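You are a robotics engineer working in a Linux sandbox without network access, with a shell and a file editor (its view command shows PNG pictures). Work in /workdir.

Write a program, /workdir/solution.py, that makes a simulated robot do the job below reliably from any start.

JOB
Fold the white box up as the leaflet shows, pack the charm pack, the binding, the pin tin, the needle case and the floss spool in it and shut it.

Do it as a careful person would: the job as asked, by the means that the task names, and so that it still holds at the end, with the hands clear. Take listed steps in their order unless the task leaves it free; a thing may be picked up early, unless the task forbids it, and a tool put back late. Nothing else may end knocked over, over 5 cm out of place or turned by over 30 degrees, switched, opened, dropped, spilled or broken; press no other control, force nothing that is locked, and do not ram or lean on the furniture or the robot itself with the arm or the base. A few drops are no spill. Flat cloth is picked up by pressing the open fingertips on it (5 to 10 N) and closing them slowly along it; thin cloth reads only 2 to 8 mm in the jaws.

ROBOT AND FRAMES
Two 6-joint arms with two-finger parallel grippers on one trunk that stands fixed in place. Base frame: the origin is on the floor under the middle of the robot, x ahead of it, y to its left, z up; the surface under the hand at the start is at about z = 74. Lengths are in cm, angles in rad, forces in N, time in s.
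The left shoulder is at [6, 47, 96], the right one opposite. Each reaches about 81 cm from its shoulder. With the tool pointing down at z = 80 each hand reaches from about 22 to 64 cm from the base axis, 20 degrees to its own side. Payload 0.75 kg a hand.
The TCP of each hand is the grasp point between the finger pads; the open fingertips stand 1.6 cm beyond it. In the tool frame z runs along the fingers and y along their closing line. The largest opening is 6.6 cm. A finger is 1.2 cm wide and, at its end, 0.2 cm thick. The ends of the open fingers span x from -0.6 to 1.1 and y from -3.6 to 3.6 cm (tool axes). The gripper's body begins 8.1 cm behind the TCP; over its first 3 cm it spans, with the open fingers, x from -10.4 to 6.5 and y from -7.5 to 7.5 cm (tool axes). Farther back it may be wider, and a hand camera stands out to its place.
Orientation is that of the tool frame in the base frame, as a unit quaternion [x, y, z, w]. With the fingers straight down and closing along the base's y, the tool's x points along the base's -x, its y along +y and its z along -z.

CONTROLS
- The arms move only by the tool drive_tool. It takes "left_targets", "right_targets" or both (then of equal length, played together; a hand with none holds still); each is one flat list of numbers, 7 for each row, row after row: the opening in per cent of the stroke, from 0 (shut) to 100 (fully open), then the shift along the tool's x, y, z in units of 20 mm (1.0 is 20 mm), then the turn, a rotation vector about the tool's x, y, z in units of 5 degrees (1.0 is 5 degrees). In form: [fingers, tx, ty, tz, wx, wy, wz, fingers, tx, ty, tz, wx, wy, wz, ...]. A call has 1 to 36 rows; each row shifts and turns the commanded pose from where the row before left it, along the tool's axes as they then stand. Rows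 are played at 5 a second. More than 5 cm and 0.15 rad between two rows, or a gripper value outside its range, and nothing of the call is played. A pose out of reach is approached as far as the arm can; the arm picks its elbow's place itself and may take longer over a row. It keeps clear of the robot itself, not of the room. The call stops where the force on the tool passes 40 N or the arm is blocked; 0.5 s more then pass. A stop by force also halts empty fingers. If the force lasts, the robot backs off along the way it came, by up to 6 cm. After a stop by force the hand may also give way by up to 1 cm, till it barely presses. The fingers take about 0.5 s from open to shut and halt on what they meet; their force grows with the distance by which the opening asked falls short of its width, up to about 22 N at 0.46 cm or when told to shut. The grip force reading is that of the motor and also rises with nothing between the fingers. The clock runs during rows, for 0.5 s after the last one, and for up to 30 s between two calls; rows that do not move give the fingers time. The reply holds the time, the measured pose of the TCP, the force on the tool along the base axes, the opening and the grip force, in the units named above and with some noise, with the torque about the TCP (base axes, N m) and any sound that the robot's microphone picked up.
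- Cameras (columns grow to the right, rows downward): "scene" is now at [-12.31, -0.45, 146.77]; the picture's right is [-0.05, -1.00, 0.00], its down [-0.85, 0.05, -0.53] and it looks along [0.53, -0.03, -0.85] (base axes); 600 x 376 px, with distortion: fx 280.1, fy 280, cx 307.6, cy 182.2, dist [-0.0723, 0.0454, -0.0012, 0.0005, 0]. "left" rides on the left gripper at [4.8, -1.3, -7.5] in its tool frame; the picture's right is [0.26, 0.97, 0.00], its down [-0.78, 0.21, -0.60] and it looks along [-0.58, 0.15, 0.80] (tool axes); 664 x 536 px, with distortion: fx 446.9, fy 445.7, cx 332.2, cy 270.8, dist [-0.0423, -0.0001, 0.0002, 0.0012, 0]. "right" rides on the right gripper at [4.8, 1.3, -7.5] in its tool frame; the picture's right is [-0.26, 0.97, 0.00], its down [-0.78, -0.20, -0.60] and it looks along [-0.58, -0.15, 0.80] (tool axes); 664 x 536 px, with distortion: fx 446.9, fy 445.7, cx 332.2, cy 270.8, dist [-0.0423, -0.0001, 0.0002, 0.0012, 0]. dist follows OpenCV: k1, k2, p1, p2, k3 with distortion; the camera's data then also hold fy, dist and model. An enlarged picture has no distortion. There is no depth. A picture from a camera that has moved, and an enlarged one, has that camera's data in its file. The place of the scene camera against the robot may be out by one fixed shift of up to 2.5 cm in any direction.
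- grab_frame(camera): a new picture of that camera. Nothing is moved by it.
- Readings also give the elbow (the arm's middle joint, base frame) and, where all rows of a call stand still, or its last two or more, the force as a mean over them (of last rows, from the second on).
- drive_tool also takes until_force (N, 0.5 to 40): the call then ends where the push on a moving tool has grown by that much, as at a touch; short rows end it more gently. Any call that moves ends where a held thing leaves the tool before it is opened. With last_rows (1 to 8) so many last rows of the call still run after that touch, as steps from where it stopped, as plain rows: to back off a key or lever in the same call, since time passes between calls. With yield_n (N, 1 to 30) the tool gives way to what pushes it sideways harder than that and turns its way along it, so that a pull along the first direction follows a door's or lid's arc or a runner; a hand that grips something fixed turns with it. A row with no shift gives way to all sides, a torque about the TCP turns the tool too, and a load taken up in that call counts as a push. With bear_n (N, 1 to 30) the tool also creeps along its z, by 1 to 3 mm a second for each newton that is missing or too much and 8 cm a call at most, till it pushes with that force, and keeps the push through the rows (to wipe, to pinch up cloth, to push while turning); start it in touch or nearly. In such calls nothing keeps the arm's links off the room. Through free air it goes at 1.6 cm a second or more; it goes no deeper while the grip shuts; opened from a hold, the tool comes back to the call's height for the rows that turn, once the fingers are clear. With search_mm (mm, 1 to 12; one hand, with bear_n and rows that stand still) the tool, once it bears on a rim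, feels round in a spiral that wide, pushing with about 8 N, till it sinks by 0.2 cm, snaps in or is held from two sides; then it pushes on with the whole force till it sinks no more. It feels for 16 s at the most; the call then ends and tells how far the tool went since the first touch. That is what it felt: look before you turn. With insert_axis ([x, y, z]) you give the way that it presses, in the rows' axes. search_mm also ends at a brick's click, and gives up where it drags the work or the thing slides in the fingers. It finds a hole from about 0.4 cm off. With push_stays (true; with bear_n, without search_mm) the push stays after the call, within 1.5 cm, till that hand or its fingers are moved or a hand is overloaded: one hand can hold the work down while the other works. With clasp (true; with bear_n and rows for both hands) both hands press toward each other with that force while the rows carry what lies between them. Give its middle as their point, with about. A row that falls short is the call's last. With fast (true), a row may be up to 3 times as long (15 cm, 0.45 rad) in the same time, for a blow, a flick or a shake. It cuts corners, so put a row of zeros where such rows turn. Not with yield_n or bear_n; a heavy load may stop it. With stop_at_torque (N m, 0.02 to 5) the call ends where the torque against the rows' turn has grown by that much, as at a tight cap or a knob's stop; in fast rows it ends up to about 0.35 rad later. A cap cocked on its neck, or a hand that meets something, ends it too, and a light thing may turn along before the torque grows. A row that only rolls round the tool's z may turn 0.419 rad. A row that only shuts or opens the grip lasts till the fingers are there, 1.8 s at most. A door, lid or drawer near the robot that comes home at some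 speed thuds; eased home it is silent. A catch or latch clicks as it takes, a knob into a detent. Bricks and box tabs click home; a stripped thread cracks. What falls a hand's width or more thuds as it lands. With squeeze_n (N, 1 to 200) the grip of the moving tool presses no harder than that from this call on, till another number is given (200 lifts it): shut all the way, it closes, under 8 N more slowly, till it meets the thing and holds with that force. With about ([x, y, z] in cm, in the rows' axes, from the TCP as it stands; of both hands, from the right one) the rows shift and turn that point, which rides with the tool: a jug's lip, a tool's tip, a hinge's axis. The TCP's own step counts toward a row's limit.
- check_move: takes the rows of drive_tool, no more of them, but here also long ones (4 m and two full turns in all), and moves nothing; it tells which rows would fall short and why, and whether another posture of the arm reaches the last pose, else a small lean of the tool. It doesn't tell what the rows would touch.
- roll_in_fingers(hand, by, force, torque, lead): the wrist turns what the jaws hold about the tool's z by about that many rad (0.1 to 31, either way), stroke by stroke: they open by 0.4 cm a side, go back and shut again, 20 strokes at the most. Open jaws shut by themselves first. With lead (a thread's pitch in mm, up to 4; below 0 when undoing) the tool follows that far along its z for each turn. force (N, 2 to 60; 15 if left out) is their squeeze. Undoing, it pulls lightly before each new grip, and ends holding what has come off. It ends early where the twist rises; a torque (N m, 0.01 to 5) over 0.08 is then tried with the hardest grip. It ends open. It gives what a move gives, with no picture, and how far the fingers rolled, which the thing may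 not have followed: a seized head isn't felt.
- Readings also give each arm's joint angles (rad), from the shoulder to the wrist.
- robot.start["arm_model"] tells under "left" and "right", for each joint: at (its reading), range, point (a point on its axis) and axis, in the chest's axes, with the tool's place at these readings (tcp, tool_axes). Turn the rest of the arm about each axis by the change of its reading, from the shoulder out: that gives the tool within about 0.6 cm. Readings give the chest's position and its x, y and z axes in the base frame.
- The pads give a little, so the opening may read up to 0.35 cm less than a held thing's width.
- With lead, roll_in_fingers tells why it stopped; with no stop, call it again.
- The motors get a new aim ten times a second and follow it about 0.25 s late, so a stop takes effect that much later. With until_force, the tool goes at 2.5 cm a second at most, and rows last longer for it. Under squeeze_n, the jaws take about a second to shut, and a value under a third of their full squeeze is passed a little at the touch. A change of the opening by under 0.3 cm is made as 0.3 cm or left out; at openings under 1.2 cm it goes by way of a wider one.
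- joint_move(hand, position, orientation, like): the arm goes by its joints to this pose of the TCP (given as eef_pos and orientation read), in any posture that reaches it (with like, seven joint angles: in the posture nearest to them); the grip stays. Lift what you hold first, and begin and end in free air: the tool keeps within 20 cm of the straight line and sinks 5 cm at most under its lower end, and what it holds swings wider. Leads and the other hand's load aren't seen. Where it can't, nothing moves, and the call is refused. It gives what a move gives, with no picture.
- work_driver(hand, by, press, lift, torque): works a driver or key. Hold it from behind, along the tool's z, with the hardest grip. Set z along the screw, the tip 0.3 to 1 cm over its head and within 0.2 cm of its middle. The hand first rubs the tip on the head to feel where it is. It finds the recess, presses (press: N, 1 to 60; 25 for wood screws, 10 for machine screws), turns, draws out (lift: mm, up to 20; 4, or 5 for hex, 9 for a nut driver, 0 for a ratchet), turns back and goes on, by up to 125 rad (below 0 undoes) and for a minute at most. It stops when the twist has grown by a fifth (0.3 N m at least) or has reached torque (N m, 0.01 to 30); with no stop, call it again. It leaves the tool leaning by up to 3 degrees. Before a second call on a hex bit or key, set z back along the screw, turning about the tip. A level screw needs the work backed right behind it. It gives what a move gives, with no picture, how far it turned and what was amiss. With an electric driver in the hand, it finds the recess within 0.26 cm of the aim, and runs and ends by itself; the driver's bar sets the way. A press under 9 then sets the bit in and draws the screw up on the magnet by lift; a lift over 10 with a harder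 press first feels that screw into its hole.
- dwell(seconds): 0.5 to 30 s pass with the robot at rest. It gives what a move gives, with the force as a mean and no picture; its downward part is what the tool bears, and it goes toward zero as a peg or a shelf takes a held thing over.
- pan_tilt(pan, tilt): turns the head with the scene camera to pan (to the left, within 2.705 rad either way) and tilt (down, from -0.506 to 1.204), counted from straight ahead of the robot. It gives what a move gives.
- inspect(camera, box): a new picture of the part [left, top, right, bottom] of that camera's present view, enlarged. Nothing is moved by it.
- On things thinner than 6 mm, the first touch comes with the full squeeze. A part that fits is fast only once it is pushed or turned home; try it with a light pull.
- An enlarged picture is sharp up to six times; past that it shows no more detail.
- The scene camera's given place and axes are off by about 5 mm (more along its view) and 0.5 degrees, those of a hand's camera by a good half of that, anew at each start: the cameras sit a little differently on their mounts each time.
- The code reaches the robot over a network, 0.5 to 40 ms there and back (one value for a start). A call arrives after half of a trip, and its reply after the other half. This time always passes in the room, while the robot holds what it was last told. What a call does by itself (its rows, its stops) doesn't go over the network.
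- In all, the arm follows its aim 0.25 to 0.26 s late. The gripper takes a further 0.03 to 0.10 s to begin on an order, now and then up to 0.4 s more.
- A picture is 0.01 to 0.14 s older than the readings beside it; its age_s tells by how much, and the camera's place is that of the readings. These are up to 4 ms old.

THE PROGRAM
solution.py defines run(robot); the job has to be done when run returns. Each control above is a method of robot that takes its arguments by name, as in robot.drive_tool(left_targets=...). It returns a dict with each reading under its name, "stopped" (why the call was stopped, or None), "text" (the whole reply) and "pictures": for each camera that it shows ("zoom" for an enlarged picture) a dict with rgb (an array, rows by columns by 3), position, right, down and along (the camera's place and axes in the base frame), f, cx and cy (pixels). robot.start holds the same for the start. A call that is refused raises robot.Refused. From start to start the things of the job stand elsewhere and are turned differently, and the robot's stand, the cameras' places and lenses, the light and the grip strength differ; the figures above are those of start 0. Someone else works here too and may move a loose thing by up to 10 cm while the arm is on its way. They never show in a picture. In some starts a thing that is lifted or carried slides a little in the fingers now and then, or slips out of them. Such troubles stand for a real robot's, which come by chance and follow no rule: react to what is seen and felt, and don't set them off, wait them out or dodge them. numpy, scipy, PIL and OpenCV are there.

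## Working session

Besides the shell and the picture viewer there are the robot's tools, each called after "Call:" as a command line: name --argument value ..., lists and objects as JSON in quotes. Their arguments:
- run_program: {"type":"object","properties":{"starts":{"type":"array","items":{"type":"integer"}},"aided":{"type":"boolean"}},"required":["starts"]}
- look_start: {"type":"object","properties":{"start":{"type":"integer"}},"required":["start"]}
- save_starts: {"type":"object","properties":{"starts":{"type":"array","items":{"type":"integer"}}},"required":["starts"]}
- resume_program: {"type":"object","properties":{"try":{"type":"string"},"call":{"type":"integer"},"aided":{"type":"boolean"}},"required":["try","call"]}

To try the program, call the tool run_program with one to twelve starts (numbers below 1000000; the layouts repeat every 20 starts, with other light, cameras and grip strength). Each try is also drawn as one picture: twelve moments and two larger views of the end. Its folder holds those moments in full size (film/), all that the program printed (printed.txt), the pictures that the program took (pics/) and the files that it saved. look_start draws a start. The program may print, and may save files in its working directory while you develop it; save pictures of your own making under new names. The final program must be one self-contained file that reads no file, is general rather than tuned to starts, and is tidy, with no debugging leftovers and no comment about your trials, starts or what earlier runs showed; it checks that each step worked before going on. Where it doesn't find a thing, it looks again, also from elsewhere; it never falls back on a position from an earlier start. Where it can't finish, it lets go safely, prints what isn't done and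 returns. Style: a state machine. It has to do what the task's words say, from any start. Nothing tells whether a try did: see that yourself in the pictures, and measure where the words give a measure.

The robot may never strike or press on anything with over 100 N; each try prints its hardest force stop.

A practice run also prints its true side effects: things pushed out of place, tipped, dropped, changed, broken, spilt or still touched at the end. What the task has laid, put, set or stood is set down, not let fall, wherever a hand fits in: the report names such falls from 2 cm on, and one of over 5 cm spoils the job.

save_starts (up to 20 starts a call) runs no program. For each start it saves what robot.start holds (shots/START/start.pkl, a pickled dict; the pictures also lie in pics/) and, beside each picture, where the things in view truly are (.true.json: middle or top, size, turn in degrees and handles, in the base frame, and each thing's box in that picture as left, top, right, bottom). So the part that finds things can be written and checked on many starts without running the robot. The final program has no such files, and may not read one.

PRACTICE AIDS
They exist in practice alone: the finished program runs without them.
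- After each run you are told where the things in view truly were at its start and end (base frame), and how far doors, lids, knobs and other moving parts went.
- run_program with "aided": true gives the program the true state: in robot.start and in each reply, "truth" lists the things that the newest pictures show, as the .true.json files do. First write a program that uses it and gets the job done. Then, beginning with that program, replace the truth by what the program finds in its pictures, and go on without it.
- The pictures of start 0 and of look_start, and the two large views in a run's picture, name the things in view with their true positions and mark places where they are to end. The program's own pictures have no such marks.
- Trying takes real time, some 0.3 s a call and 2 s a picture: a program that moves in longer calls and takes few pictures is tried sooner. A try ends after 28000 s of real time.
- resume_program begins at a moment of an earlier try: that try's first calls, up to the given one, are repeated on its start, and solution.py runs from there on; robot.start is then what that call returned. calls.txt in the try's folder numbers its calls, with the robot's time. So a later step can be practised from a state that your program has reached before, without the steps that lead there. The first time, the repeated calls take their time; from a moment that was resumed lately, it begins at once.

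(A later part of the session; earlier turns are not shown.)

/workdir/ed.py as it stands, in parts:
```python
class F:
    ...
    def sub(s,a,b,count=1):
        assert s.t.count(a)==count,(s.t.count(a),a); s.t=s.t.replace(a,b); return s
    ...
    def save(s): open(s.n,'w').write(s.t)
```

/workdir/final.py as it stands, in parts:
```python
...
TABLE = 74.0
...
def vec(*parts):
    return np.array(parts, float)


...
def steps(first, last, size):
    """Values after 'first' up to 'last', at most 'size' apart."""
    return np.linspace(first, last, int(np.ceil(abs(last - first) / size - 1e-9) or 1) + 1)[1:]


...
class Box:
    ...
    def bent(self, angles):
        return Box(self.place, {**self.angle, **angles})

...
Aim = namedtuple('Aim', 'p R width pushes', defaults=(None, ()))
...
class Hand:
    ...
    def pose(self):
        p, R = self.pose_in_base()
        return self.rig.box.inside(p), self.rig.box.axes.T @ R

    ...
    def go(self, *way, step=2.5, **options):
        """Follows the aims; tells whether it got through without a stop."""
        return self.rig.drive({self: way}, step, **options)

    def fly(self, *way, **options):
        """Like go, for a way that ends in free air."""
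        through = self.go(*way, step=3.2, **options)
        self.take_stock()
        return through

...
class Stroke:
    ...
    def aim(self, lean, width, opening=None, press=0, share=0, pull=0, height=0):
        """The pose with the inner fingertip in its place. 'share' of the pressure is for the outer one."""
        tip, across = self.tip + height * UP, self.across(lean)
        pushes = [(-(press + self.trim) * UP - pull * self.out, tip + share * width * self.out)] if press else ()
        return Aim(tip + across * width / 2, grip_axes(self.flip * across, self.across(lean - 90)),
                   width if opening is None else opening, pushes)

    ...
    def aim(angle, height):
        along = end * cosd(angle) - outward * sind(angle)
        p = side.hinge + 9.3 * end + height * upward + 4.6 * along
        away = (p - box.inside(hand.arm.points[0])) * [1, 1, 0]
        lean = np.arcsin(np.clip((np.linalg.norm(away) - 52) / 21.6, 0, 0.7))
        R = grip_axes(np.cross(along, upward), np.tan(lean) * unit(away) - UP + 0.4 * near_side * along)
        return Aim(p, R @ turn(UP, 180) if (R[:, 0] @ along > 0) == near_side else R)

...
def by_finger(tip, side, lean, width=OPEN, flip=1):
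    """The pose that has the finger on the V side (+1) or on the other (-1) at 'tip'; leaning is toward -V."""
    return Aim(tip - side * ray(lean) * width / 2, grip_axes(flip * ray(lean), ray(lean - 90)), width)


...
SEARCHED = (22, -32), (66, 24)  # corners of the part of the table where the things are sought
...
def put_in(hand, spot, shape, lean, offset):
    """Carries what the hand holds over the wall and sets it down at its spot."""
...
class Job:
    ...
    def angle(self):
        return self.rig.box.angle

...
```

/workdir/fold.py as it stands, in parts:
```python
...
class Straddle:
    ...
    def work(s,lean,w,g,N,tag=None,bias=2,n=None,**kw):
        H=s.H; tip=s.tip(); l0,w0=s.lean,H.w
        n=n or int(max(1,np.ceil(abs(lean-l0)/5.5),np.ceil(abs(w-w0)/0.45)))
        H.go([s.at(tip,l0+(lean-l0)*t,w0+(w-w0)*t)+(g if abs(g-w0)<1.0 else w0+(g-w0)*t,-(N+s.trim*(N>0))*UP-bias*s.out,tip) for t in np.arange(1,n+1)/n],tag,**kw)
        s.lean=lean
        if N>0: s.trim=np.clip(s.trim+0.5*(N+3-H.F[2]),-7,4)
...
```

```bash
cd /workdir && sed -n 860,1270p final.py
```

```text
                break
            hand.go(self.aim(self.lean, hand.width, tight, press, share))
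        if not self.flat and self.rest < 45:
            self.rest = max(self.rest, np.degrees(np.arccos(min((hand.width + 0.2 - self.inside) / self.span, 1))))

    def roll_edge(self, top):
        """Rolls to the lean 'top' with the flap's edge on the outer pad. A harder squeeze would make it slip off."""
        hand, width = self.hand, self.hand.width
        if self.flat:
            bite, self.trim, tight = self.BITE + self.trim, 0, self.span - 0.9
            hand.go(*[self.aim(self.lean, width, tight, bite, 0.4, pull) for pull in (1.5, 3)],
                    *[self.aim(lean, width - 0.2, tight, np.interp(lean, [10, 24, top], [bite, self.BITE, 14]), pull=3)
                      for lean in steps(self.lean, top, 3)], squeeze_n=11)
        else:
            hand.go(*[self.aim(lean, width - 0.5 * lean / 45, width - 0.9, self.PIN, pull=1)
                      for lean in steps(self.lean, top, 6.2)])
        self.lean = top

    def squeeze(self, lean, least, force):
        """Rolls on to that lean while the fingers close; tells whether they did close."""
        hand, width = self.hand, self.hand.width
        goal = min(width, max(least, width - 0.7))
        hand.go(*[self.aim(self.lean + (lean - self.lean) * t, width + (goal - width) * t, goal - 0.25, self.PIN, pull=1)
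                  for t in steps(0, 1, 0.34)], squeeze_n=force)
        self.lean = lean
        return hand.width < width - 0.2

    def width_for(self, angle, lean):
        """The opening at which the outer fingertip, on the flap's back, bends it to that angle."""
        normal = vec(sind(angle), -cosd(angle))
        return (HALF_CARD - normal @ [-self.inside, HALF_CARD]) / (normal @ [cosd(lean), sind(lean)])

    def roll_face(self):
        """Rolls with the outer fingertip on the back of a flap that stands off the table, closing the fingers."""
        top = 43
        least = self.width_for(134, top)
        for lean in steps(0, top, 15):
            self.adjust(self.PIN + 3 * lean / top, 0.5)
            self.squeeze(lean, least, 10 if self.rest < 45 and lean < 35 else 14)
        for _ in range(6):
            if self.hand.width < least + 0.25 or not self.squeeze(top, least, 14):
                break

    def press_over(self, last):
        """Shuts the fingers till the flap is bent to the angle 'last'. Rolling back a little eases the joints."""
        hand, top, width = self.hand, self.lean, self.hand.width
        goal, self.lean, self.trim = self.width_for(last, 36), 36, 0
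        for t in steps(0, 1, 0.34):
            opening = width + (goal - width) * t
            hand.go(*[self.aim(top + (self.lean - top) * t, opening, opening - 0.25, 22, 0.5)] * 4, squeeze_n=200)
        hand.rig.wait(15)

    def let_go(self):
        hand, width, self.trim = self.hand, self.hand.width, 0
        lean = max(self.lean - 6, min(self.lean, 20))
        hand.go(*[self.aim(self.lean + (lean - self.lean) * t, width + (OPEN - width) * t, press=10)
                  for t in steps(0, 1, 0.5 / max(OPEN - width, 0.5))], squeeze_n=200)
        hand.go(self.aim(3, OPEN, press=9), self.aim(3, OPEN))
        lift_off(hand)

    def run(self, last):
        self.set_down()
        if self.rest < 30:
            self.roll_edge(42)
        else:
            self.roll_face()
            if self.rest >= 55:
                self.press_over(last)
        self.let_go()


def fold_ear(hand, ear, last):
    """Takes an ear by its faces and swings it round to the angle 'last'."""
    box, side, end = hand.rig.box, PANELS[PANELS[ear].parent], PANELS[ear].out
    wall = min(box.angle[PANELS[ear].parent], 86)
    upward, outward = side.out * cosd(wall) + UP * sind(wall), side.out * sind(wall) - UP * cosd(wall)
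    near_side = side.out[0] < 0

    def aim(angle, height):
        along = end * cosd(angle) - outward * sind(angle)
        p = side.hinge + 9.3 * end + height * upward + 4.6 * along
        away = (p - box.inside(hand.arm.points[0])) * [1, 1, 0]
        lean = np.arcsin(np.clip((np.linalg.norm(away) - 52) / 21.6, 0, 0.7))
        R = grip_axes(np.cross(along, upward), np.tan(lean) * unit(away) - UP + 0.4 * near_side * along)
        return Aim(p, R @ turn(UP, 180) if (R[:, 0] @ along > 0) == near_side else R)

    start = max(box.angle[ear], -20)
    first, width = aim(start, 3), 3.6 + 0.13 * (start - box.angle[ear])
    hand.fly(Aim(vec(first.p[0], 0, 16), first.R, width))
    take_hold(hand, first.p, first.R, width, back=5.5)
    height = 3 + (hand.pose()[0] - first.p)[2]
    hand.go(*[aim(angle, height) for angle in steps(start, last, 5)])
    hand.rig.wait(6)
    hand.go(*[aim(angle, height) for angle in steps(last, 88, 5.5)])
    let_go(hand, 3, back=5.5)
    hand.fly(Aim(vec(first.p[0], 2, 16), hand.pose()[1]))


def ray(angle):
    """The direction in the V-UP plane at that angle from V."""
    return vec(0, cosd(angle), sind(angle))


def by_finger(tip, side, lean, width=OPEN, flip=1):
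    """The pose that has the finger on the V side (+1) or on the other (-1) at 'tip'; leaning is toward -V."""
    return Aim(tip - side * ray(lean) * width / 2, grip_axes(flip * ray(lean), ray(lean - 90)), width)


def on_inner_wall(front, roll, distance, off=HALF_CARD):
    """A point on the inner wall's outer face, given the front wall's angle and that of the two top creases."""
    return (PANELS['front'].hinge + 4.79 * ray(180 - front) + 0.67 * ray(180 - front - roll / 2)
            + distance * ray(180 - front - roll) + off * ray(270 - front - roll))


def raise_front_flap(hand):
    """Slips a finger under the lifted edge of the inner wall and brings the front wall up."""
    angle = hand.rig.box.angle
    edge = on_inner_wall(angle['front'], angle['top'] + angle['inner'], 4.48) * [1, 1, 0]
    hand.fly(by_finger(edge + vec(0, -1.2, 7), -1, 30), squeeze_n=200)
    hand.settle(by_finger(edge + vec(0, -1.2, 0.8), -1, 30))
    hand.go(*[by_finger(edge + vec(0, v, z), -1, 30) for v, z in ((-1.2, 0.05), (0.3, 0.05), (0.5, 0.4))], step=0.5)
    hand.go(*[by_finger(on_inner_wall(front, np.interp(front, [3, 15, 70, 90], [20, 32, 39, 50]),
                                      np.interp(front, [3, 40, 90], [3.6, 3.1, 3.8])), -1, max(30, front / 2.4))
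              for front in (3, *steps(3, 90, 7.5))])
    hand.rig.wait(6)
    tip = hand.fingertip(-V)
    hand.fly(*[by_finger(tip + vec(0, v, z), -1, 30) for v, z in ((-2, 1), (-6, 2), (-14, 4))])


def roll_inner_wall(hand):
    """Rolls the inner wall over the ears with one finger, the other backing the front wall, and squeezes the two
    walls together. The finger strokes toward the free edge, so that the outer one of the two creases yields first."""
    angle, across = hand.rig.box.angle, -4.9 * U
    front0, roll0 = angle['front'], angle['top'] + angle['inner']

    def aim(front, roll, width=OPEN, off=0, load=1):
        distance = np.interp(roll, [20, 50, 100, 135], [0.8, 1.1, 2.4, 4.1])
        tip = across + on_inner_wall(front, roll, distance, HALF_CARD + off)
        tip = tip - 0.25 * np.clip((170 - front - roll) / 60, 0, 1) * V
        lean = np.interp(roll, [90, 165], [28, 0]) + (90 - front) / 2.5 * (roll0 > 70)
        pushes = [(load * np.interp(roll, [110, 140, 180], [7, 13, 17]) * ray(90 - front - roll), tip)]
        if roll >= 90 or roll0 > 70:
            gap = HALF_CARD + np.interp(roll, [90, 120], [2, 0]) * (roll0 <= 70) + off
            width = min(OPEN, ((tip - PANELS['front'].hinge) @ ray(90 - front) + gap) / cosd(90 - front - lean))
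            pushes.append((load * np.interp(roll, [90, 120, 150, 180], [4, 10, 15, 18]) * V,
                           across + on_inner_wall(front, 0, -0.7)))
        return by_finger(tip, 1, lean, width)._replace(width=width - np.interp(roll, [100, 180], [0, 0.4]), pushes=pushes)

    first, roll1 = aim(front0, roll0, 3, 2, 0), roll0 + 12
    hand.fly(first._replace(p=first.p + vec(0, -3, 4)), squeeze_n=200)
    hand.settle(first)
    hand.go(*[aim(front0 + (90 - front0) * t, roll0 + (roll1 - roll0) * t, 3 + 3.6 * t, load=t)
              for t in steps(-0.14, 1, 0.1)])
    for rolls in np.array_split(steps(roll1, 180, 5), 9):
        hand.go(*[aim(90, roll) for roll in rolls])
    hand.go(*[aim(90, 180)._replace(width=0)] * 30)


def rock_front(hand, clicks):
    """Rocks the double wall that the hand holds till its tabs click into their slots; tells whether they did.
    'clicks' is the count of clicks that had been heard before."""
    p, R = hand.pose()
    for lean in range(0, -15, -2):
        if hand.rig.clicks == clicks:
            hand.go(*[Aim(p, turn(U, lean) @ R)] * 8)
    hand.go(*[Aim(p, R)] * 2)
    let_go(hand, 3, back=8)
    return hand.rig.clicks > clicks


# ---------------------------------------------------------------- working the lid

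LID = 18.14  # from the lid's hinge to the ridge, where the tuck begins


def on_lid(slope, distance, off=HALF_CARD, back=None):
    """A point outside the lid when that points at the angle 'slope' and the back wall at the angle 'back'."""
    if back is None:
        back = np.interp(slope, [0, 20, 45, 114], [0, 13, 27, 90])
    return PANELS['back'].hinge + 4.8 * ray(back) + distance * ray(slope) + off * ray(slope - 90)


def on_tuck(slope, tuck, distance, off=HALF_CARD, back=None):
    return on_lid(slope, LID, 0, back) + distance * ray(slope + tuck) + off * ray(slope + tuck - 90)


def astride(rear, front, flip):
    """The pose that has one fingertip at each of these points."""
    lean = np.degrees(np.arctan2(*(rear - front)[:0:-1]))
    return by_finger(rear, 1, lean, np.linalg.norm(rear - front), flip)


def lift_lid(hand, holder, last):
    """'holder' tips the box till the lid's end is off the table; the other hand slips a finger under it, swings
    the lid up to the slope 'last' and lets it back."""
    angle = hand.rig.box.angle
    first, foot, (grip, axes) = angle['back'] + angle['lid'], vec(0, -9.8, 0), holder.pose()
    tilt = max(8 - first / 2, 0)
    edge = foot + turn(U, tilt) @ (on_tuck(first, angle['tuck'], 3.9, 0, angle['back']) - foot) - 2.3 * UP

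    def tipped(by, press):
        return Aim(foot + turn(U, by) @ (grip - foot), turn(U, by) @ axes, 0, [(-press * UP, grip)])

    def under(v, z, flip):
        return by_finger(edge + vec(0, v, z), 1, -55, OPEN, flip)

    def hooked(slope, flip):
        return by_finger(on_lid(slope, LID - 1), 1, np.interp(slope, [35, 100], [-55, -25]), OPEN, flip)

    flip = hand.best_way_round(lambda flip: [under(0, 0, flip), hooked(60, flip), hooked(last, flip)])
    holder.go(*[tipped(by, 2) for by in steps(0, tilt, 1.5)])
    hand.fly(under(5.5, 8, flip), squeeze_n=200)
    hand.settle(under(5, -2.8, flip))
    hand.go(under(-3.5, -2.4, flip), hooked(max(first, 15), flip), step=1)
    holder.go(*[tipped(by, 2) for by in steps(tilt, 0, 1.5)], tipped(0, 10))
    hand.go(*[hooked(slope, flip) for slope in steps(max(first, 15), last, 4)])
    hand.rig.wait(10)
    hand.go(*[hooked(slope, flip) for slope in steps(last, 50, 5)])
    p, R = hand.pose()
    hand.fly(Aim(p - 9 * R[:, 2], R))


def fold_wing(hand, wing, last):
    """Takes a wing of the raised lid by its faces, at its upper end, and swings it round to the angle 'last'."""
    angle, side = hand.rig.box.angle, PANELS[wing].out
    slope = angle['back'] + angle['lid']
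    hinge = on_lid(slope, 14.9, 0, angle['back']) + 8.58 * side

    def aim(bent, flip):
        out = side * cosd(bent) + ray(slope + 90) * sind(bent)
        tilt = np.interp(bent, [0, 150], [15, 37])
        return Aim(hinge + 2.75 * out - 0.3 * bent / 150 * ray(slope),
                   grip_axes(flip * np.cross(out, ray(slope)), -ray(slope) * cosd(tilt) - out * sind(tilt)))

    flip = hand.best_way_round(lambda flip: [aim(bent, flip) for bent in (0, 50, 100, 150)])
    first = aim(angle[wing], flip)
    hand.fly(Aim(first.p + 12 * ray(slope) + 3 * side, first.R, 5))
    take_hold(hand, first.p, first.R, 5, back=6)
    hand.go(*[aim(bent, flip) for bent in steps(angle[wing], last, 5)])
    hand.rig.wait(20)
    hand.go(*[aim(bent, flip) for bent in steps(last, 88, 5.5)])
    let_go(hand, 3, back=9)


def fold_tuck(hand, last):
    """Takes the tuck of the raised lid by its faces and bends it to the angle 'last'; the lid dips for that."""
    angle = hand.rig.box.angle
    first, back = angle['back'] + angle['lid'], angle['back']

    def aim(tuck, flip):
        dip = np.interp(first + tuck, [100, first + last], [0, max(first + last - 145, 0)])
        return by_finger(on_tuck(first - dip, tuck, 1.2, 0, back - dip / 2), 1, first - dip + tuck - 90, 0, flip)

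    flip = hand.best_way_round(lambda flip: [aim(tuck, flip) for tuck in (0, 60, last)])
    take_hold(hand, *aim(angle['tuck'], flip)[:2], OPEN)
    hand.go(*[aim(tuck, flip) for tuck in steps(angle['tuck'], last, 5)])
    hand.rig.wait(8)
    hand.go(*[aim(tuck, flip) for tuck in steps(last, 60, 5)])
    let_go(hand, 4.5)


def swing_lid(hand, holder):
    """Hooks a finger under the lid's end and swings the lid over the tray and back, which sets its two creases.
    'holder' lets go of the front wall on the way. Tells whether the wings went in between the sides."""
    angle = hand.rig.box.angle
    first, tuck = angle['back'] + angle['lid'], angle['tuck']

    def hooked(slope, flip, gap=0, width=OPEN):
        tip = on_lid(slope, LID, HALF_CARD + gap) - np.interp(slope, [60, 100], [2.5, 1.9]) * ray(max(slope, 55))
        return by_finger(tip, 1, -35, width, flip)

    def caged(slope, flip, back=90):
        return astride(on_lid(slope, LID - 1.9, back=back), on_tuck(slope, tuck, 2.3, back=back), flip)

    flip = hand.best_way_round(lambda flip: [hooked(20, flip), hooked(70, flip), caged(115, flip), caged(165, flip)])
    start = hooked(max(first - 4, 12), flip, 0.5)
    hand.fly(start._replace(p=start.p - 7 * start.R[:, 2] + 2 * V), start._replace(p=start.p + 2 * V), squeeze_n=200)
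    hand.settle(start)
    hand.go(*[hooked(slope, flip) for slope in steps(first, 120, 4)])
    hand.go(*[hooked(120, flip, 0, width) for width in steps(OPEN, caged(122, flip).width, 0.5)], caged(122, flip),
            squeeze_n=5)
    let_go(holder, 2.5, back=3.5)
    holder.fly(Aim(holder.pose()[0] + vec(0, -10, 2), holder.pose()[1]))
    hand.rig.park(holder)
    entered = (hand.go(*[caged(slope, flip) for slope in steps(122, 144, 3)], squeeze_n=200)
               and hand.pose()[0][2] < caged(144, flip).p[2] + 0.6)
    if entered:
        hand.go(*[caged(slope, flip) for slope in steps(144, 165, 3)])
        hand.rig.wait(15)
    last = 165 if entered else 144
    hand.go(*[caged(slope, flip, np.interp(slope, [110, last], [60, 88])) for slope in steps(last, 110, 4)])
    p, R = hand.pose()
    hand.fly(Aim(p + vec(0, 2, 2), R), Aim(p + vec(0, 6, 8), R, OPEN))
    return entered


def shut_lid(left, right, bend):
    """The left hand lays the lid over and then backs the box; the right one takes the ridge between its
    fingertips, bends the tuck to the angle 'bend', leads it in behind the front wall and presses the lid home."""
    rig, angle = left.rig, left.rig.box.angle
    back, first, tuck = angle['back'], angle['back'] + angle['lid'], angle['tuck']
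    behind, held = upright(90, 45, -90), 163
    flip = right.best_way_round(lambda flip: [by_finger(vec(0, -9, 6), 1, lean, 0, flip) for lean in (10, 40)])

    def on_top(slope, gap=0):
        p = on_lid(slope, 4.5, 0.35 + gap, np.interp(slope, [first, 150, 165], [back, 85, 88]))
        return Aim(p, behind, OPEN, [(np.interp(slope, [first, 165], [0, 4]) * ray(slope + 90), p)])

    def fingertips(slope, bent):
        return on_lid(slope, LID - 2.3, back=89), on_tuck(slope, bent, 2.6, back=89)

    stop = by_finger(vec(0, -10.1, 3), 1, 42, 0, flip)
    right.fly(stop._replace(p=stop.p + vec(0, -3, 6)), squeeze_n=200)
    right.settle(stop)
    start = on_top(first, 1.2)
    left.fly(start._replace(p=start.p + vec(0, 12, 20)), start._replace(p=start.p + vec(0, 6, 2)), squeeze_n=200)
    left.settle(start)
    left.go(*[on_top(slope) for slope in steps(first, 160, 3)])
    above = astride(*fingertips(held, tuck), flip)
    right.fly(stop._replace(p=stop.p + vec(0, -4, 2)), Aim(above.p + vec(0, -8, 5), above.R, above.width),
              Aim(above.p + vec(0, 1, 5), above.R))
    right.settle(above)
    backstop = vec(0, 10.3, 3.7)
    left.fly(Aim(left.pose()[0] + vec(0, 1, 1.5), behind), Aim(vec(0, 12.5, 7.5), behind), Aim(backstop + 1.5 * V, behind))
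    left.settle(Aim(backstop, behind))
    shift = (left.pose()[0] - backstop) * V
    right.go(*[astride(*(fingertips(held, bent) + shift), flip) for bent in steps(tuck, bend - 8, 6)])
    for _ in range(4):
        short = (left.pose()[0] - backstop + fingertips(held, bend)[1] - right.fingertip(-V))[1]
        if short < 0.15:
            break
        shift = shift + (0.7 * short - 0.3) * V
        right.go(astride(*(fingertips(held, bend) + shift), flip))
    right.go(*[astride(*(fingertips(slope, bend) + shift), flip) for slope in steps(held, 169.5, 1)])
    rear, front = fingertips(169.5, bend) + shift
    for rear_z, front_v, front_z in ((7.0, 0, 5.6), (6.4, -0.5, 5.7), (6.2, -3, 5.7), (5.0, -3.3, 4.4)):
        way = np.linspace([rear, front], [(*rear[:2], rear_z), (0, shift[1] - 8.5 + front_v, front_z)], 5)[1:]
        right.go(*[astride(*tips, flip) for tips in way])
        rear, front = way[-1]
    right.go(*[astride(rear, front, flip)._replace(pushes=[(-6 * UP, rear)])] * 3)
    rig.wait(15)
    left.fly(Aim(backstop + 3 * V, behind), Aim(vec(0, 15, 12), behind))
    lift_off(right, 12)


# ---------------------------------------------------------------- the things to pack

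# Logarithms of red over green and of blue over green.
COLOURS = {'grey': (-0.04, 0.02), 'beige': (0.09, -0.17), 'wood': (0.2, -0.45), 'orange': (0.29, -1.1),
           'pink': (0.6, 0.16), 'red': (1.0, 0), 'blue': (-0.18, 0.28), 'green': (-0.33, -0.28)}

# A way that a thing may lie: the colour at the rim of its top, whether its sides have that colour too, its width
# between the fingers, its length (none if it is round) and its height.
Shape = namedtuple('Shape', 'colour sides width length height')
# 'level' is the height at which the sight line to the patch of its colour meets its axis, 'patch' the area of
# that patch, and 'spot' its place in the box.
Thing = namedtuple('Thing', 'colour level patch spot shapes')
SEARCHED = (22, -32), (66, 24)  # corners of the part of the table where the things are sought
THINGS = {
    'charm pack': Thing('orange', 1.8, 14, (-3.6, 2.8), [Shape('orange', False, 5.25, 5.25, 1.8)]),
    'binding': Thing('pink', 1.4, 28, (3.7, 2.6), [Shape('pink', True, 5.0, None, 2.2)]),
    'pin tin': Thing('blue', 1.1, 13, (-4.4, -3.5), [Shape('blue', True, 4.9, None, 1.9)]),
    'needle case': Thing('green', 0.8, 21, (5.3, -3.6), [Shape('green', True, 2.8, 5.6, 1.7)]),
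    'floss spool': Thing('red', -0.3, 1.8, (0.8, -4.3), [Shape('white', False, 3.2, None, 2.4),
                                                         Shape('red', False, 2.7, 2.0, 1.6)]),
}


def colour_map(view, colour):
    """A picture that is higher by 1 where that colour shows than around it."""
    level = np.log(cv2.GaussianBlur(view.rgb.astype(np.float32), (0, 0), 1) + 4)
    if colour == 'white':
        return level[..., 2] / 0.3
    tint = level[..., ::2] - level[..., 1:2]
    nearest = np.argmin([((tint - np.float32(own)) ** 2).sum(2) for own in COLOURS.values()], 0)
    return ((nearest == list(COLOURS).index(colour)) & (level.max(2) > 3.4)).astype(np.float32)


def sample(picture, view, points):
    pixels = view.project(points)
    return map_coordinates(picture, [pixels[..., 1], pixels[..., 0]], order=1)


def spot_thing(thing, view, box, taken):
    """The place where a patch of the thing's colour shows best, away from the places that are taken, and its share
    of the area that it should have. In the box, where walls and other things hide some of it, that counts double."""
    cell, shape = 0.25, thing.shapes[0]
    points = np.stack(np.meshgrid(*(np.arange(a, b, cell) for a, b in zip(*SEARCHED)), TABLE + 0.5 + thing.level), -1)[:, :, 0]
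    plan = sample(colour_map(view, thing.colour), view, points)
    radius = np.hypot(*np.mgrid[-24:25, -24:25]) * cell - max(shape.width, shape.length or 0) / 2
    area = cv2.filter2D(plan, -1, np.interp(radius, [-2, 0.7, 1.3, 2.2, 2.8], [1.1, 0.9, -1, -1, 0])) * cell ** 2
    area *= 1 + (np.abs(box.inside(points)[..., :2]).max(2) < 9)
    for place in taken:
        area *= np.linalg.norm(points[..., :2] - place, axis=2) > 3.3
    best = np.unravel_index(area.argmax(), area.shape)
    return points[best][:2], area[best] / thing.patch


def shape_rim(shape):
    """Points round the shape, and the directions outward there."""
    if shape.length is None:
        out = np.array([(cosd(a), sind(a), 0) for a in range(0, 360, 9)])
        return out * shape.width / 2, out
    out = np.repeat([U, V, -U, -V], 10, 0)
    along = np.cross(UP, out) * np.tile(np.linspace(-0.85, 0.85, 10), 4)[:, None]
    return (out + along) * [shape.width / 2, shape.length / 2, 0], out


def fit_shape(shape, view, near):
    """How well the shape shows near that place, the middle of its foot and the bearing of its width."""
    picture, (rim, out) = colour_map(view, shape.colour), shape_rim(shape)
```

```bash
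cd /workdir && sed -n 1270,1640p final.py
```

```text
    picture, (rim, out) = colour_map(view, shape.colour), shape_rim(shape)
    best = 0, vec(*near, TABLE + 0.6), 0
    for reach, step, rise, swing, margins in ((3.5, 0.35, 0, 90, [0.35]), (0.4, 0.08, 0.8, 10, [0.06, 0.2])):
        _, foot, bearing = best
        grid, best = np.arange(-reach, reach + step / 2, step), (0, foot, bearing)
        feet = foot + np.stack(np.meshgrid(grid, grid, np.arange(-rise, rise + 0.1, 0.2)), -1).reshape(-1, 1, 3)
        for yaw in np.linspace(-swing, swing, 21) + bearing if shape.length else [0]:
            R = turn(UP, yaw)
            side_shows = shape.sides & (((view.eye - foot - rim @ R.T) * (out @ R.T)).sum(1) > 0)
            edge = feet + rim @ R.T + shape.height * ~side_shows[:, None] * UP
            score = np.mean([np.clip(sample(picture, view, edge - m * out @ R.T)
                                     - sample(picture, view, edge + m * out @ R.T), 0, 1) for m in margins], (0, 2))
            if score.max() > best[0]:
                best = score.max(), feet[score > score.max() - 0.02, 0].mean(0), yaw
    return best


def seek(thing, view, box, taken):
    """Where the thing is, if this view shows it: by its shape at its spot in the box, else by its colour."""
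    spot = box.outside(vec(*thing.spot, 0))[:2]
    score, foot, _ = fit_shape(thing.shapes[0], view, spot)
    if score > 0.75 and np.linalg.norm(foot[:2] - spot) < 1.5:
        return foot[:2]
    place, share = spot_thing(thing, view, box, taken)
    return place if share > 0.45 else None


def find_things(rig):
    """The places of the things; what the scene camera does not show is sought with the right hand's."""
    def views():
        yield rig.zoom(np.array([(a[0], b[1], TABLE) for a in SEARCHED for b in SEARCHED]), 0)
        for x, y, yaw in ((36, -12, 0), (36, 3, 0), (42, 0, -90), (33, 7, -90)):
            rig.right.visit(x, y, 23, upright(yaw, 10, 60))
            yield rig.right.look()[0]

    places = {}
    for view in views():
        for name, thing in THINGS.items():
            place = places[name] if name in places else seek(thing, view, rig.box, places.values())
            if place is not None:
                places[name] = place
        if len(places) == len(THINGS):
            break
    return places


def leaning(yaw, lean):
    """Tool axes turned to that bearing, with the hand leaning toward its camera."""
    return upright(yaw, lean, yaw + 180)


def least_lean(hand, p, yaw, lean):
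    """The lean, from the given one up, with which the hand reaches that place with some room to spare."""
    return next((lean for lean in range(lean, 44, 4) if hand.reaches(Aim(p + 1.5 * V, leaning(yaw, lean)))), 44)


def pick_up(hand, thing, near, others):
    """Looks at the thing from close by and takes it. Gives its shape, the lean of the hand and the offset from
    the fingertips to its foot in the tool's axes, or nothing if that did not work."""
    box = hand.rig.box
    lean = least_lean(hand, vec(*thing.spot, 8), -90, 8)
    p = box.inside(vec(*near, TABLE + 1.5))
    R = leaning(-90, least_lean(hand, p + 7 * UP, -90, 18))
    hand.fly(Aim(p - 9 * R[:, 2] + 2 * R[:, 0], R, OPEN), squeeze_n=200)
    view = hand.look()[0]
    (score, foot, bearing), shape = max(((fit_shape(shape, view, near), shape) for shape in thing.shapes),
                                        key=lambda fit: fit[0][0])
    if score < 0.45:
        return None
    foot = box.inside(foot)
    foot[2] = np.clip(foot[2], 0, 0.8)
    width = min(shape.width + 2, OPEN)

    def awkward(yaw):
        tips = foot + np.outer([-0.5, 0.5], width * upright(yaw)[:, 1])
        room = min([np.linalg.norm(box.outside(tips)[:, :2] - other, axis=1).min() for other in others] + [4.2])
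        return abs(yaw + 90) / 90 - 2 * room + 9 * (yaw + box.place[2] < -108)

    stride = 15 if shape.length is None else 90 if shape.length == shape.width else 180
    first = 0 if shape.length is None else (bearing - box.place[2] - 90) % stride
    yaw = min(np.arange(first - 180, 90, stride), key=awkward)
    p = foot + 0.65 * UP + 0.25 * upright(yaw)[:, 0]
    lean = least_lean(hand, p, yaw, lean)
    R = leaning(yaw, lean)
    hand.settle(Aim(p + 3.2 * UP, R, width))
    if hand.go(*[Aim(p, R)] * 3, step=0.8) and hand.pose()[0][2] > p[2] + 0.3 and hand.force[2] < 7:
        hand.take_stock()
        hand.go(Aim(p, R))
    if hand.pose()[0][2] < p[2] + 0.6 and hand.go(Aim(p, R, shape.width), *[Aim(p, R, 0)] * 4):
        if abs(hand.width - shape.width) < 0.7:
            p, R = hand.pose()
            return shape, lean, (foot - p) @ R * [1, 0, 1]
    let_go(hand, width, back=8)
    return None


def put_in(hand, spot, shape, lean, offset):
    """Carries what the hand holds over the wall and sets it down at its spot."""
    start, R = hand.pose(), leaning(-90, lean)
    p = vec(*spot, 2 * HALF_CARD + 0.1) - R @ offset
    over = 6 * UP
    if (hand.go(Aim(start[0] + UP, start[1]), Aim(start[0] * [1, 1, 0] + p * UP + over, start[1]), step=1.2)
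            and hand.settle(Aim(p + over, R)) and hand.settle(Aim(p + 2.6 * UP, R))):
        hand.go(Aim(p, R), *[Aim(p, R, None, [(-4 * UP, p)])] * 3, step=0.7)
    let_go(hand, min(hand.width + 0.9, OPEN), back=7)


# ---------------------------------------------------------------- the job

HOME = vec(34.8, 11.8, -5)  # where both hands reach the tray and the lid
LOCKED = {'front': 90, 'top': 80, 'inner': 100,
          **dict.fromkeys(('left side', 'right side', 'left front ear', 'right front ear'), 90)}
LID_OPEN = [{'back': (-2, 25), 'lid': (-2, 30)}, {'back': (25, 55), 'lid': (-5, 30)}, {'back': (38, 65), 'lid': (33, 65)}]


class Job:
    """The state machine. Each state does one thing, checks it, and returns the state that comes next.
    Card springs back, so each crease is bent well past its angle until it is seen to stay there."""
    STATES = ('find_blank', 'fold_sides', 'fold_front_ears', 'raise_front', 'lock_front', 'fold_back_ears',
              'raise_back', 'fold_wings', 'fold_tuck', 'set_lid', 'pack', 'shut')

    def __init__(self, robot):
        self.rig = Rig(robot)
        self.left, self.right = self.rig.left, self.rig.right
        self.tries = {}
        self.folded = set()

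    @property
    def angle(self):
        return self.rig.box.angle

    def attempt(self, what, most):
        """Counts a try at something and gives up when there have been too many."""
        self.tries[what] = self.tries.get(what, 0) + 1
        if self.tries[what] > most:
            raise Trouble(f'could not {what}')
        return self.tries[what]

    def inspect_box(self, *cases):
        self.rig.park(self.left)
        self.rig.look(*cases)

    def bring(self, place, slack):
        """Moves the box to a place where the hands reach what comes next, unless it lies near enough."""
        for _ in range(5):
            walls = [side for side in ('right side', 'left side') if self.angle[side] > 75]
            if np.abs((self.rig.box.place - place) * [1, 1, bool(walls) / 3]).max() < slack:
                return
            if 'front' in self.folded and self.right.reaches(FRONT_GRIP._replace(p=FRONT_GRIP.p + V)):
                carry(self.right, FRONT_GRIP, place)
                self.rig.park(self.right)
            elif walls:
                carry(self.left, side_grip(self.rig.box, walls[0]), place)
            else:
                slide(self.left, place)
            self.inspect_box()
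        raise Trouble('could not move the box')

    def stands(self, crease, wanted):
        """Whether that crease has been seen to stay at the wanted angle."""
        if self.angle[crease] >= wanted:
            self.folded.add(crease)
        return crease in self.folded

    def find_blank(self):
        pan = 0.1 + 0.1 * self.attempt('find the blank', 4)
        for hand in (self.right, self.left):
            self.rig.park(hand)
        self.rig.turn_head(pan)
        return self.fold_sides if self.rig.find_blank() and self.rig.calibrate() else self.find_blank

    def fold_sides(self):
        for side, place, slack in (('left side', (44.5, 21, -5), 3), ('right side', (39.5, 21.5, -3), 2.5)):
            if not self.stands(side, 86):
                self.attempt(f'fold the {side}', 24)
                self.bring(place, slack)
                before = self.angle[side]
                Stroke(self.left, side).run(151 + 3 * self.attempt(f'set the {side}', 8) if before >= 55 else 151)
                ears = {side.replace('side', ear): (-55, 5) for ear in ('front ear', 'back ear') if before > 30}
                self.inspect_box({side: (max(before - 6, 0), before + 45 if before < 28 else 112), **ears})
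                return self.fold_sides
        return self.fold_front_ears

    def fold_ear(self, ear):
        last = 148 + 6 * (self.attempt(f'fold the {ear}', 4) - 1)
        fold_ear(self.left, ear, last)
        self.rig.park(self.left)

    def fold_front_ears(self):
        for ear, u in (('left front ear', 6), ('right front ear', -6)):
            if not self.stands(ear, 76):
                self.bring((36, 20.5, -3), 1.0)
                press_on(self.right, vec(u, -13.6, 0), upright(90, 30, 90), 14, 0)
                self.fold_ear(ear)
                lift_off(self.right)
                self.rig.park(self.right)
                self.rig.look({ear: (self.angle[ear] - 5, 105)})
                return self.fold_front_ears
        return self.raise_front

    def raise_front(self):
        if self.angle['front'] > 30:
            return self.lock_front
        self.bring((36, 20.5, -3), 1.0)
        if self.angle['top'] + self.angle['inner'] < 9:
            self.attempt('lift the edge of the inner wall', 9)
            Stroke(self.left, 'inner').run(0)
            self.inspect_box({'inner': (0, 40)})
        else:
            self.attempt('raise the front wall', 4)
            press_on(self.left, vec(0, 6, 0), upright(90, 15, -90), 12, OPEN)
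            raise_front_flap(self.right)
            self.rig.park(self.right)
            lift_off(self.left)
            self.inspect_box({'front': (0, 70), 'inner': (5, 50)})
        return self.raise_front

    def lock_front(self):
        self.attempt('lock the front wall', 5)
        self.bring((33.7, 11.5, -4), 1.0)
        clicks = self.rig.clicks
        press_on(self.left, vec(0, 6, 0), upright(90, 15, -90), 16, OPEN)
        if self.angle['top'] + self.angle['inner'] < 150:
            roll_inner_wall(self.right)
        else:
            take_hold(self.right, vec(-5.7, -9.3, 1), upright(0), 3.5)
        locked = rock_front(self.right, clicks)
        self.rig.park(self.right)
        lift_off(self.left)
        if locked:
            self.angle.update(LOCKED)
            self.folded.add('front')
            self.inspect_box()
            return self.fold_back_ears
        self.inspect_box(*[{'front': front, 'top': top, 'inner': inner} for front, top, inner in (
            ((20, 70), (-2, 8), (5, 45)), ((45, 80), (25, 60), (20, 70)), ((85, 91), (62, 78), (100, 112)))])
        return self.raise_front

    def fold_back_ears(self):
        for ear in ('left back ear', 'right back ear'):
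            if not self.stands(ear, 76):
                self.bring((35, 13, -15), 1.5)
                hold_front(self.right)
                self.fold_ear(ear)
                let_go(self.right, 3.5)
                self.rig.park(self.right)
                self.rig.look({ear: (self.angle[ear] - 5, 105)})
                return self.fold_back_ears
        return self.raise_back

    @property
    def slope(self):
        return self.angle['back'] + self.angle['lid']

    def inspect_lid(self, flaps):
        """Frees the box and looks at it, wherever the lid may have come to stand."""
        if self.right.opening == 0:
            let_go(self.right, 3.5)
        self.rig.park(self.right)
        self.inspect_box(*[{**case, **flaps} for case in LID_OPEN])

    def raise_back(self):
        if self.slope > (22 if 'back' in self.folded else 35):
            self.folded.add('back')
            return self.fold_wings
        self.attempt('raise the back wall', 4)
        self.bring(HOME, 1.2)
        hold_front(self.right)
        lift_lid(self.left, self.right, 130)
        self.inspect_lid({'tuck': (self.angle['tuck'] - 10, self.angle['tuck'] + 15)})
        return self.raise_back

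    def fold_wings(self):
        for wing in ('left wing', 'right wing'):
            if not self.stands(wing, 78):
                last = 154 + 3 * (self.attempt(f'fold the {wing}', 4) - 1)
                self.bring(HOME, 2)
                hold_front(self.right)
                fold_wing(self.left, wing, last)
                self.inspect_lid({wing: (self.angle[wing] - 5, 105), 'tuck': (-35, max(self.angle['tuck'], 0) + 10)})
                return self.raise_back
        return self.fold_tuck

    def fold_tuck(self):
        if self.stands('tuck', 48):
            return self.set_lid
        last = 112 + 8 * (self.attempt('fold the tuck', 4) - 1)
        self.bring(HOME, 2)
        hold_front(self.right)
        fold_tuck(self.left, last)
        self.inspect_lid({'tuck': (self.angle['tuck'] - 10, 0.6 * last - 6)})
        return self.set_lid if self.stands('tuck', 48) else self.raise_back

    def set_lid(self):
        if self.slope > 85:
            return self.pack
        self.attempt('crease the hinge of the lid', 4)
        self.bring(HOME, 2)
        hold_front(self.right)
        if not swing_lid(self.left, self.right):
            self.folded -= {'left wing', 'right wing', 'tuck'}
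            self.angle.update({'left wing': 77, 'right wing': 77})
        self.inspect_lid({'tuck': (self.angle['tuck'] - 10, self.angle['tuck'] + 15)})
        return self.raise_back

    def is_packed(self, name, place):
        """Whether the thing lies at its spot, or elsewhere in the tray where the fingers do not get hold of it."""
        at = self.rig.box.inside(vec(*place, TABLE))[:2]
        return (np.linalg.norm(at - THINGS[name].spot) < 1.8
                or np.abs(at).max() < 8.2 and self.tries.get(f'pack the {name}', 0) >= 3)

    def pack(self):
        self.rig.park(self.right)
        self.inspect_box()
        self.bring(HOME - U, 1.5)
        places = find_things(self.rig)
        for name, thing in THINGS.items():
            if name not in places:
                self.attempt(f'find the {name}', 3)
                return self.pack
            if not self.is_packed(name, places[name]):
                self.attempt(f'pack the {name}', 6)
                hold = pick_up(self.right, thing, places.pop(name), places.values())
                if hold:
                    put_in(self.right, thing.spot, *hold)
                return self.pack
        return self.shut

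    def shut(self):
        self.attempt('shut the lid', 4)
        shut_lid(self.left, self.right, 98)
        self.rig.park(self.right)
        self.rig.park(self.left)
        self.rig.wait(20)
        self.rig.look({'back': (84, 92), 'lid': (75, 95)}, {'back': (60, 90), 'lid': (45, 75)},
                      *[{**case, 'tuck': (30, 80)} for case in LID_OPEN])
        return None if self.slope > 174 else self.shut

    def give_up(self):
        """Sets down what a hand may be carrying, lets go and takes the hands clear."""
        for hand in (self.left, self.right):
            p, R = hand.pose()
            if hand.opening == 0 and hand.width > 1.5:
                hand.go(Aim(vec(p[0], p[1], 1), R), step=0.5, until_force=15)
            if hand.pose()[0][2] < 15:
                let_go(hand, min(hand.width + 1.5, OPEN))
            self.rig.park(hand)

    def run(self):
        state = self.find_blank
        try:
            while state:
                state = state()
            print('The box is folded, packed and shut.')
        except (Trouble, ValueError, self.rig.robot.Refused) as trouble:
            left_over = ', '.join(self.STATES[self.STATES.index(state.__name__):]).replace('_', ' ')
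            print(f'Stopped: {trouble}. Not done: {left_over}.')
            with suppress(self.rig.robot.Refused):
                self.give_up()


def run(robot):
    Job(robot).run()
```

```bash
cd /workdir && cat ed.py && cat build.py && awk 'length > 120 {print FILENAME": "FNR": "length": "$0}' src/*.py | cut -c1-220; grep -n "put_in\|return shape, lean" src/*.py x_*.py dev.py
```

```text
class F:
    def __init__(s,n): s.n='/workdir/'+n; s.t=open(s.n).read()
    def sub(s,a,b,count=1):
        assert s.t.count(a)==count,(s.t.count(a),a); s.t=s.t.replace(a,b); return s
    def cut(s,a,b,new):
        i=s.t.index(a); j=s.t.index(b,i) if b else len(s.t); s.t=s.t[:i]+new+s.t[j:]; return s
    def save(s): open(s.n,'w').write(s.t)
import glob
text=''.join(open(f).read() for f in sorted(glob.glob('/workdir/src/[a-z]_*.py')))
open('/workdir/job.py','w').write(text)
open('/workdir/final.py','w').write(''.join(l for l in text.splitlines(True) if 'rig.note(' not in l))
src/b_sight.py: 169: 122:         box = box.bent({crease: np.clip(box.angle[crease], low - 6, high + 6) for crease, (low, high) in windows.items()})
src/e_fold.py: 144: 121:         hand.go(*[self.aim(self.lean + (lean - self.lean) * t, width + (goal - width) * t, goal - 0.25, self.PIN, pull=1)
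src/e_fold.py: 269: 122:         return by_finger(tip, 1, lean, width)._replace(width=width - np.interp(roll, [100, 180], [0, 0.4]), pushes=pushes)
src/f_lid.py: 158: 123:     left.fly(Aim(left.pose()[0] + vec(0, 1, 1.5), behind), Aim(vec(0, 12.5, 7.5), behind), Aim(backstop + 1.5 * V, behind))
src/g_pack.py: 45: 127:     points = np.stack(np.meshgrid(*(np.arange(a, b, cell) for a, b in zip(*SEARCHED)), TABLE + 0.5 + thing.level), -1)[:, :, 0]
src/h_job.py: 8: 122: LID_OPEN = [{'back': (-2, 25), 'lid': (-2, 30)}, {'back': (25, 55), 'lid': (-5, 30)}, {'back': (38, 65), 'lid': (33, 65)}]
src/g_pack.py:160:            return shape, lean, (foot - p) @ R * [1, 0, 1]
src/g_pack.py:165:def put_in(hand, spot, shape, lean, offset):
src/h_job.py:221:                    put_in(self.right, thing.spot, *hold)
x_drop.py:6:    job.packed=set(); put0=J.put_in; done=set()
x_drop.py:13:    J.put_in=put
x_drop.py:20:    finally: J.put_in=put0
```

```bash
cd /workdir && cat dev.py | head -120; cat x_shut.py; cat solution.py
```

```text
"""Dev wrapper: logs calls and truth to log.txt, pickles the job at each state for resume."""
import sys, pickle, time, traceback, numpy as np
import job as J
np.set_printoptions(precision=2, suppress=True, linewidth=200)
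NAMES={'left side':'left side','right side':'right side','front wall':'front','wall top':'top','inner wall':'inner','back wall':'back','lid':'lid','lid flap':'tuck','left lid wing':'left wing','right lid wing':'right wing',**{e:e for e in ('left front ear','right front ear','left back ear','right back ear')}}
SH={'left side':'Ls','right side':'Rs','front':'Fw','top':'Wt','inner':'Iw','back':'Bw','lid':'Lid','tuck':'Tk','left wing':'LW','right wing':'RW','left front ear':'LF','right front ear':'RF','left back ear':'LB','right back ear':'RB'}
class D: n=0; T={}; ang={}; old={}; oldp=np.zeros(3); f=None; pics=0; looks=[]
def log(*a):
    if D.f is None: D.f=open('log.txt','w')
    print(*a,file=D.f,flush=True)
def true_place():
    if 'white box' not in D.T: return np.zeros(3)
    t=D.T['white box']; yaw=t['yaw']; ys=[]
    for a,b,k in (('left side','right side',0),('front wall','back wall',90)):
        if 'white box '+a in D.fresh and 'white box '+b in D.fresh:
            d=np.array(D.T['white box '+b]['pivot'])-D.T['white box '+a]['pivot']
            ys.append((np.degrees(np.arctan2(d[1],d[0]))-k+180)%360-180)
    if ys and abs(np.mean(ys)-yaw)<1.5: yaw=np.mean(ys)
    return np.r_[t['centre'][:2],yaw]
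def take(r):
    if r.get('truth'): D.fresh={t['name'] for t in r['truth']}
    for t in r.get('truth') or []:
        D.T[t['name']]=t
        if t['name'][10:] in NAMES: D.ang[NAMES[t['name'][10:]]]=t['now']
    if r.get('truth'): back_angle()
def back_angle():
    if 'white box lid' in D.fresh and 'white box' in D.T and not D.T['white box'].get('tilt',0)>2:
        p=true_place(); d=J.Box(p).inside(np.array(D.T['white box lid']['pivot']))
        if 'white box back wall' not in D.fresh: D.ang['back']=np.degrees(np.arctan2(d[2]-0.15,d[1]-9.66))
def changes():
    out=''; p=true_place()
    if np.abs((p-D.oldp)/[1,1,4]).max()>0.15: out+=f'box{p.round(1)} '; D.oldp=p
    if D.T.get('white box',{}).get('tilt'): out+=f"tilt{D.T['white box']['tilt']} "
    for k,v in D.ang.items():
        if abs(v-D.old.get(k,0))>0.9: out+=f'{SH[k]}={v:.0f} '; D.old[k]=v
    return out
call0=J.Rig.call
def call(self,control,**kw):
    r=call0(self,control,**kw); D.n+=1; take(r); D.pics+=control=='inspect'
    f=sys._getframe(1); hand=None
    while f.f_code.co_name in ('go','fly','settle','visit','wait','park','zoom','<listcomp>','drive'):
        if isinstance(f.f_locals.get('self'),J.Hand): hand=f.f_locals['self']
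        f=f.f_back
    s=f'[{D.n}] {f.f_code.co_name}:{f.f_lineno}'
    for h in (self.left,self.right):
        if h.name+'_targets' in kw:
            p,R=h.pose(); g=self.box.inside(h.goal[0])
            s+=f" {h.name[0]} p={p.round(1)} e={(p-g).round(1)} F={h.force.round().astype(int)} w={h.width} g={float(h.read('finger_force')):.0f}"
    if control!='drive_tool': s+=' '+control
    if r.get('stopped'): s+=' STOP '+r['stopped'][8:90]
    s+=''.join(' '+l for l in r['text'].split('\n') if l.startswith('heard'))
    log(s,'|',changes())
    return r
J.Rig.call=call
J.Rig.note=lambda self,t:log('   #',t)
look0=J.Rig.look
def look(self,*a,**kw):
    t=time.process_time(); before=self.box; r=look0(self,*a,**kw); b=self.box; e=b.place-true_place()
    log(f'   LOOK {time.process_time()-t:.1f}s place={b.place.round(1)} err={e.round(2)}',' '.join(f'{SH[k]}={b.angle[k]:.0f}({b.angle[k]-D.ang.get(k,0):+.0f})' for k in sorted(b.angle) if abs(b.angle[k])>0.5 or abs(D.ang.get(k,0))>2))
    D.looks.append(dict(n=D.n,zooms=D.pics,before=(before.place,before.angle),args=a,place=true_place(),ang=dict(D.ang),err=self.scene_error,seen=(b.place,b.angle)))
    pickle.dump(D.looks,open('looks.pkl','wb'))
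    return r
J.Rig.look=look
solve0=J.Arm.solve
def solve(self,p,R,q):
    q,e=solve0(self,p,R,q)
    if (e>0.15 or abs(q[5])>3.05) and sys._getframe(1).f_code.co_name=='rows' and D.miss!=D.n: D.miss=D.n; log('   IK miss',p.round(1),round(e,2),q.round(2))
    return q,e
J.Arm.solve=solve; D.miss=-1; D.fresh=set()
def key(r): return np.r_[r['t']/300,r['left_joint angles'],r['right_joint angles']]
def find_state(r):
    import glob
    best=min(((np.abs(row[1:]-key(r)).max(),-int(f.split('/')[3][:3]),f.split('/')[3],int(row[0])) for f in glob.glob('/workdir/runs/*/states.txt') for row in np.loadtxt(f,ndmin=2)))
    print('resumed',best); return best[2:]
def save(job,state):
    rig=job.rig; robot,last=rig.robot,rig.last; rig.robot=None; rig.last={k:v for k,v in last.items() if k!='pictures'}
    rig.scene.maps={}; keep=rig.scene.rgb,rig.scene.fall,rig.scene.hidden; rig.scene.rgb=rig.scene.fall=rig.scene.hidden=None
    print(D.n,*key(last),file=open('states.txt','a'))
    pickle.dump((job,state,D.T,D.ang),open(f'state_{D.n:04d}.pkl','wb')); rig.robot,rig.last=robot,last
    rig.scene.rgb,rig.scene.fall,rig.scene.hidden=keep
def run(robot,resume=None,until=None,first=None,script=None):
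    take(robot.start)
    if resume is None and robot.start['t']>1: resume=find_state(robot.start)
    if resume:
        job,name,D.T,D.ang=pickle.load(open(f'/workdir/runs/{resume[0]}/state_{resume[1]:04d}.pkl','rb')); D.n=resume[1]; D.fresh=set(); take(robot.start)
        job.rig.robot=robot; fresh=J.Job.__new__(J.Job); name=first or name
    else: job=J.Job(robot); name='find_blank'
    try:
        if script: return script(job)
        while name and name!=until:
            log(f'== {name} @{D.n}'); s=getattr(job,name)(); name=s and s.__name__
            save(job,name)
        log('== END',name,D.n)
    except Exception as e:
        log(traceback.format_exc()); print('FAILED',repr(e))
    print(name,D.n,true_place().round(1),' '.join(f'{SH[k]}={v:.0f}' for k,v in D.ang.items() if abs(v)>1))
"""Dev test: the first shutting leaves the tuck too little bent."""
import dev, job as J, numpy as np
def script(job):
    shut0=J.shut_lid; n=[0]
    def shut(l,r,bend):
        n[0]+=1; return shut0(l,r,45 if n[0]==1 else bend)
    J.shut_lid=shut; s=job.shut
    try:
        while s: dev.log(f'== {s.__name__} @{dev.D.n}'); s=s()
    finally: J.shut_lid=shut0
import sys; sys.path.insert(0,'/workdir'); import dev, x_shut
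def run(robot): dev.run(robot,script=x_shut.script)
```

```bash
cd /workdir && cp -r src src_105 && grep -n -A3 "def pick_up" src/g_pack.py && python3 - <<'EOF'
from ed import F
F('src/b_sight.py').sub("""        box = box.bent({crease: np.clip(box.angle[crease], low - 6, high + 6) for crease, (low, high) in windows.items()})
""","""        box = box.bent({c: np.clip(box.angle[c], low - 6, high + 6) for c, (low, high) in windows.items()})
""").save()
F('src/e_fold.py').sub("""        hand.go(*[self.aim(self.lean + (lean - self.lean) * t, width + (goal - width) * t, goal - 0.25, self.PIN, pull=1)
                  for t in steps(0, 1, 0.34)], squeeze_n=force)
""","""        hand.go(*[self.aim(self.lean + (lean - self.lean) * t, width + (goal - width) * t, goal - 0.25, self.PIN,
                           pull=1) for t in steps(0, 1, 0.34)], squeeze_n=force)
""").sub("""        return by_finger(tip, 1, lean, width)._replace(width=width - np.interp(roll, [100, 180], [0, 0.4]), pushes=pushes)
""","""        opening = width - np.interp(roll, [100, 180], [0, 0.4])
        return by_finger(tip, 1, lean, width)._replace(width=opening, pushes=pushes)
""").save()
F('src/f_lid.py').sub("""    left.fly(Aim(left.pose()[0] + vec(0, 1, 1.5), behind), Aim(vec(0, 12.5, 7.5), behind), Aim(backstop + 1.5 * V, behind))
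""","""    left.fly(*[Aim(p, behind) for p in (left.pose()[0] + vec(0, 1, 1.5), vec(0, 12.5, 7.5), backstop + 1.5 * V)])
""").save()
F('src/g_pack.py').sub("""    points = np.stack(np.meshgrid(*(np.arange(a, b, cell) for a, b in zip(*SEARCHED)), TABLE + 0.5 + thing.level), -1)[:, :, 0]
""","""    xs, ys = (np.arange(a, b, cell) for a, b in zip(*SEARCHED))
    points = np.stack(np.meshgrid(xs, ys, TABLE + 0.5 + thing.level), -1)[:, :, 0]
""").sub("return shape, lean, (foot - p)","return lean, (foot - p)").sub("def put_in(hand, spot, shape, lean, offset)","def put_in(hand, spot, lean, offset)").sub('''Gives its shape, the lean of the hand and the offset from
    the fingertips to its foot in the tool's axes, or nothing if that did not work.''','''Gives the lean of the hand and the offset from the
    fingertips to the thing's foot in the tool's axes, or nothing if that did not work.''').save()
F('src/h_job.py').sub("""LID_OPEN = [{'back': (-2, 25), 'lid': (-2, 30)}, {'back': (25, 55), 'lid': (-5, 30)}, {'back': (38, 65), 'lid': (33, 65)}]
""","""LID_OPEN = [{'back': (-2, 25), 'lid': (-2, 30)}, {'back': (25, 55), 'lid': (-5, 30)},
            {'back': (38, 65), 'lid': (33, 65)}]
""").save()
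EOF
python3 build.py; awk 'length > 120 {print FILENAME": "FNR": "length}' final.py; python3 -c "import final"; cp final.py solution.py; grep -c note solution.py
```

```text
124:def pick_up(hand, thing, near, others):
125-    """Looks at the thing from close by and takes it. Gives its shape, the lean of the hand and the offset from
126-    the fingertips to its foot in the tool's axes, or nothing if that did not work."""
127-    box = hand.rig.box
0
```

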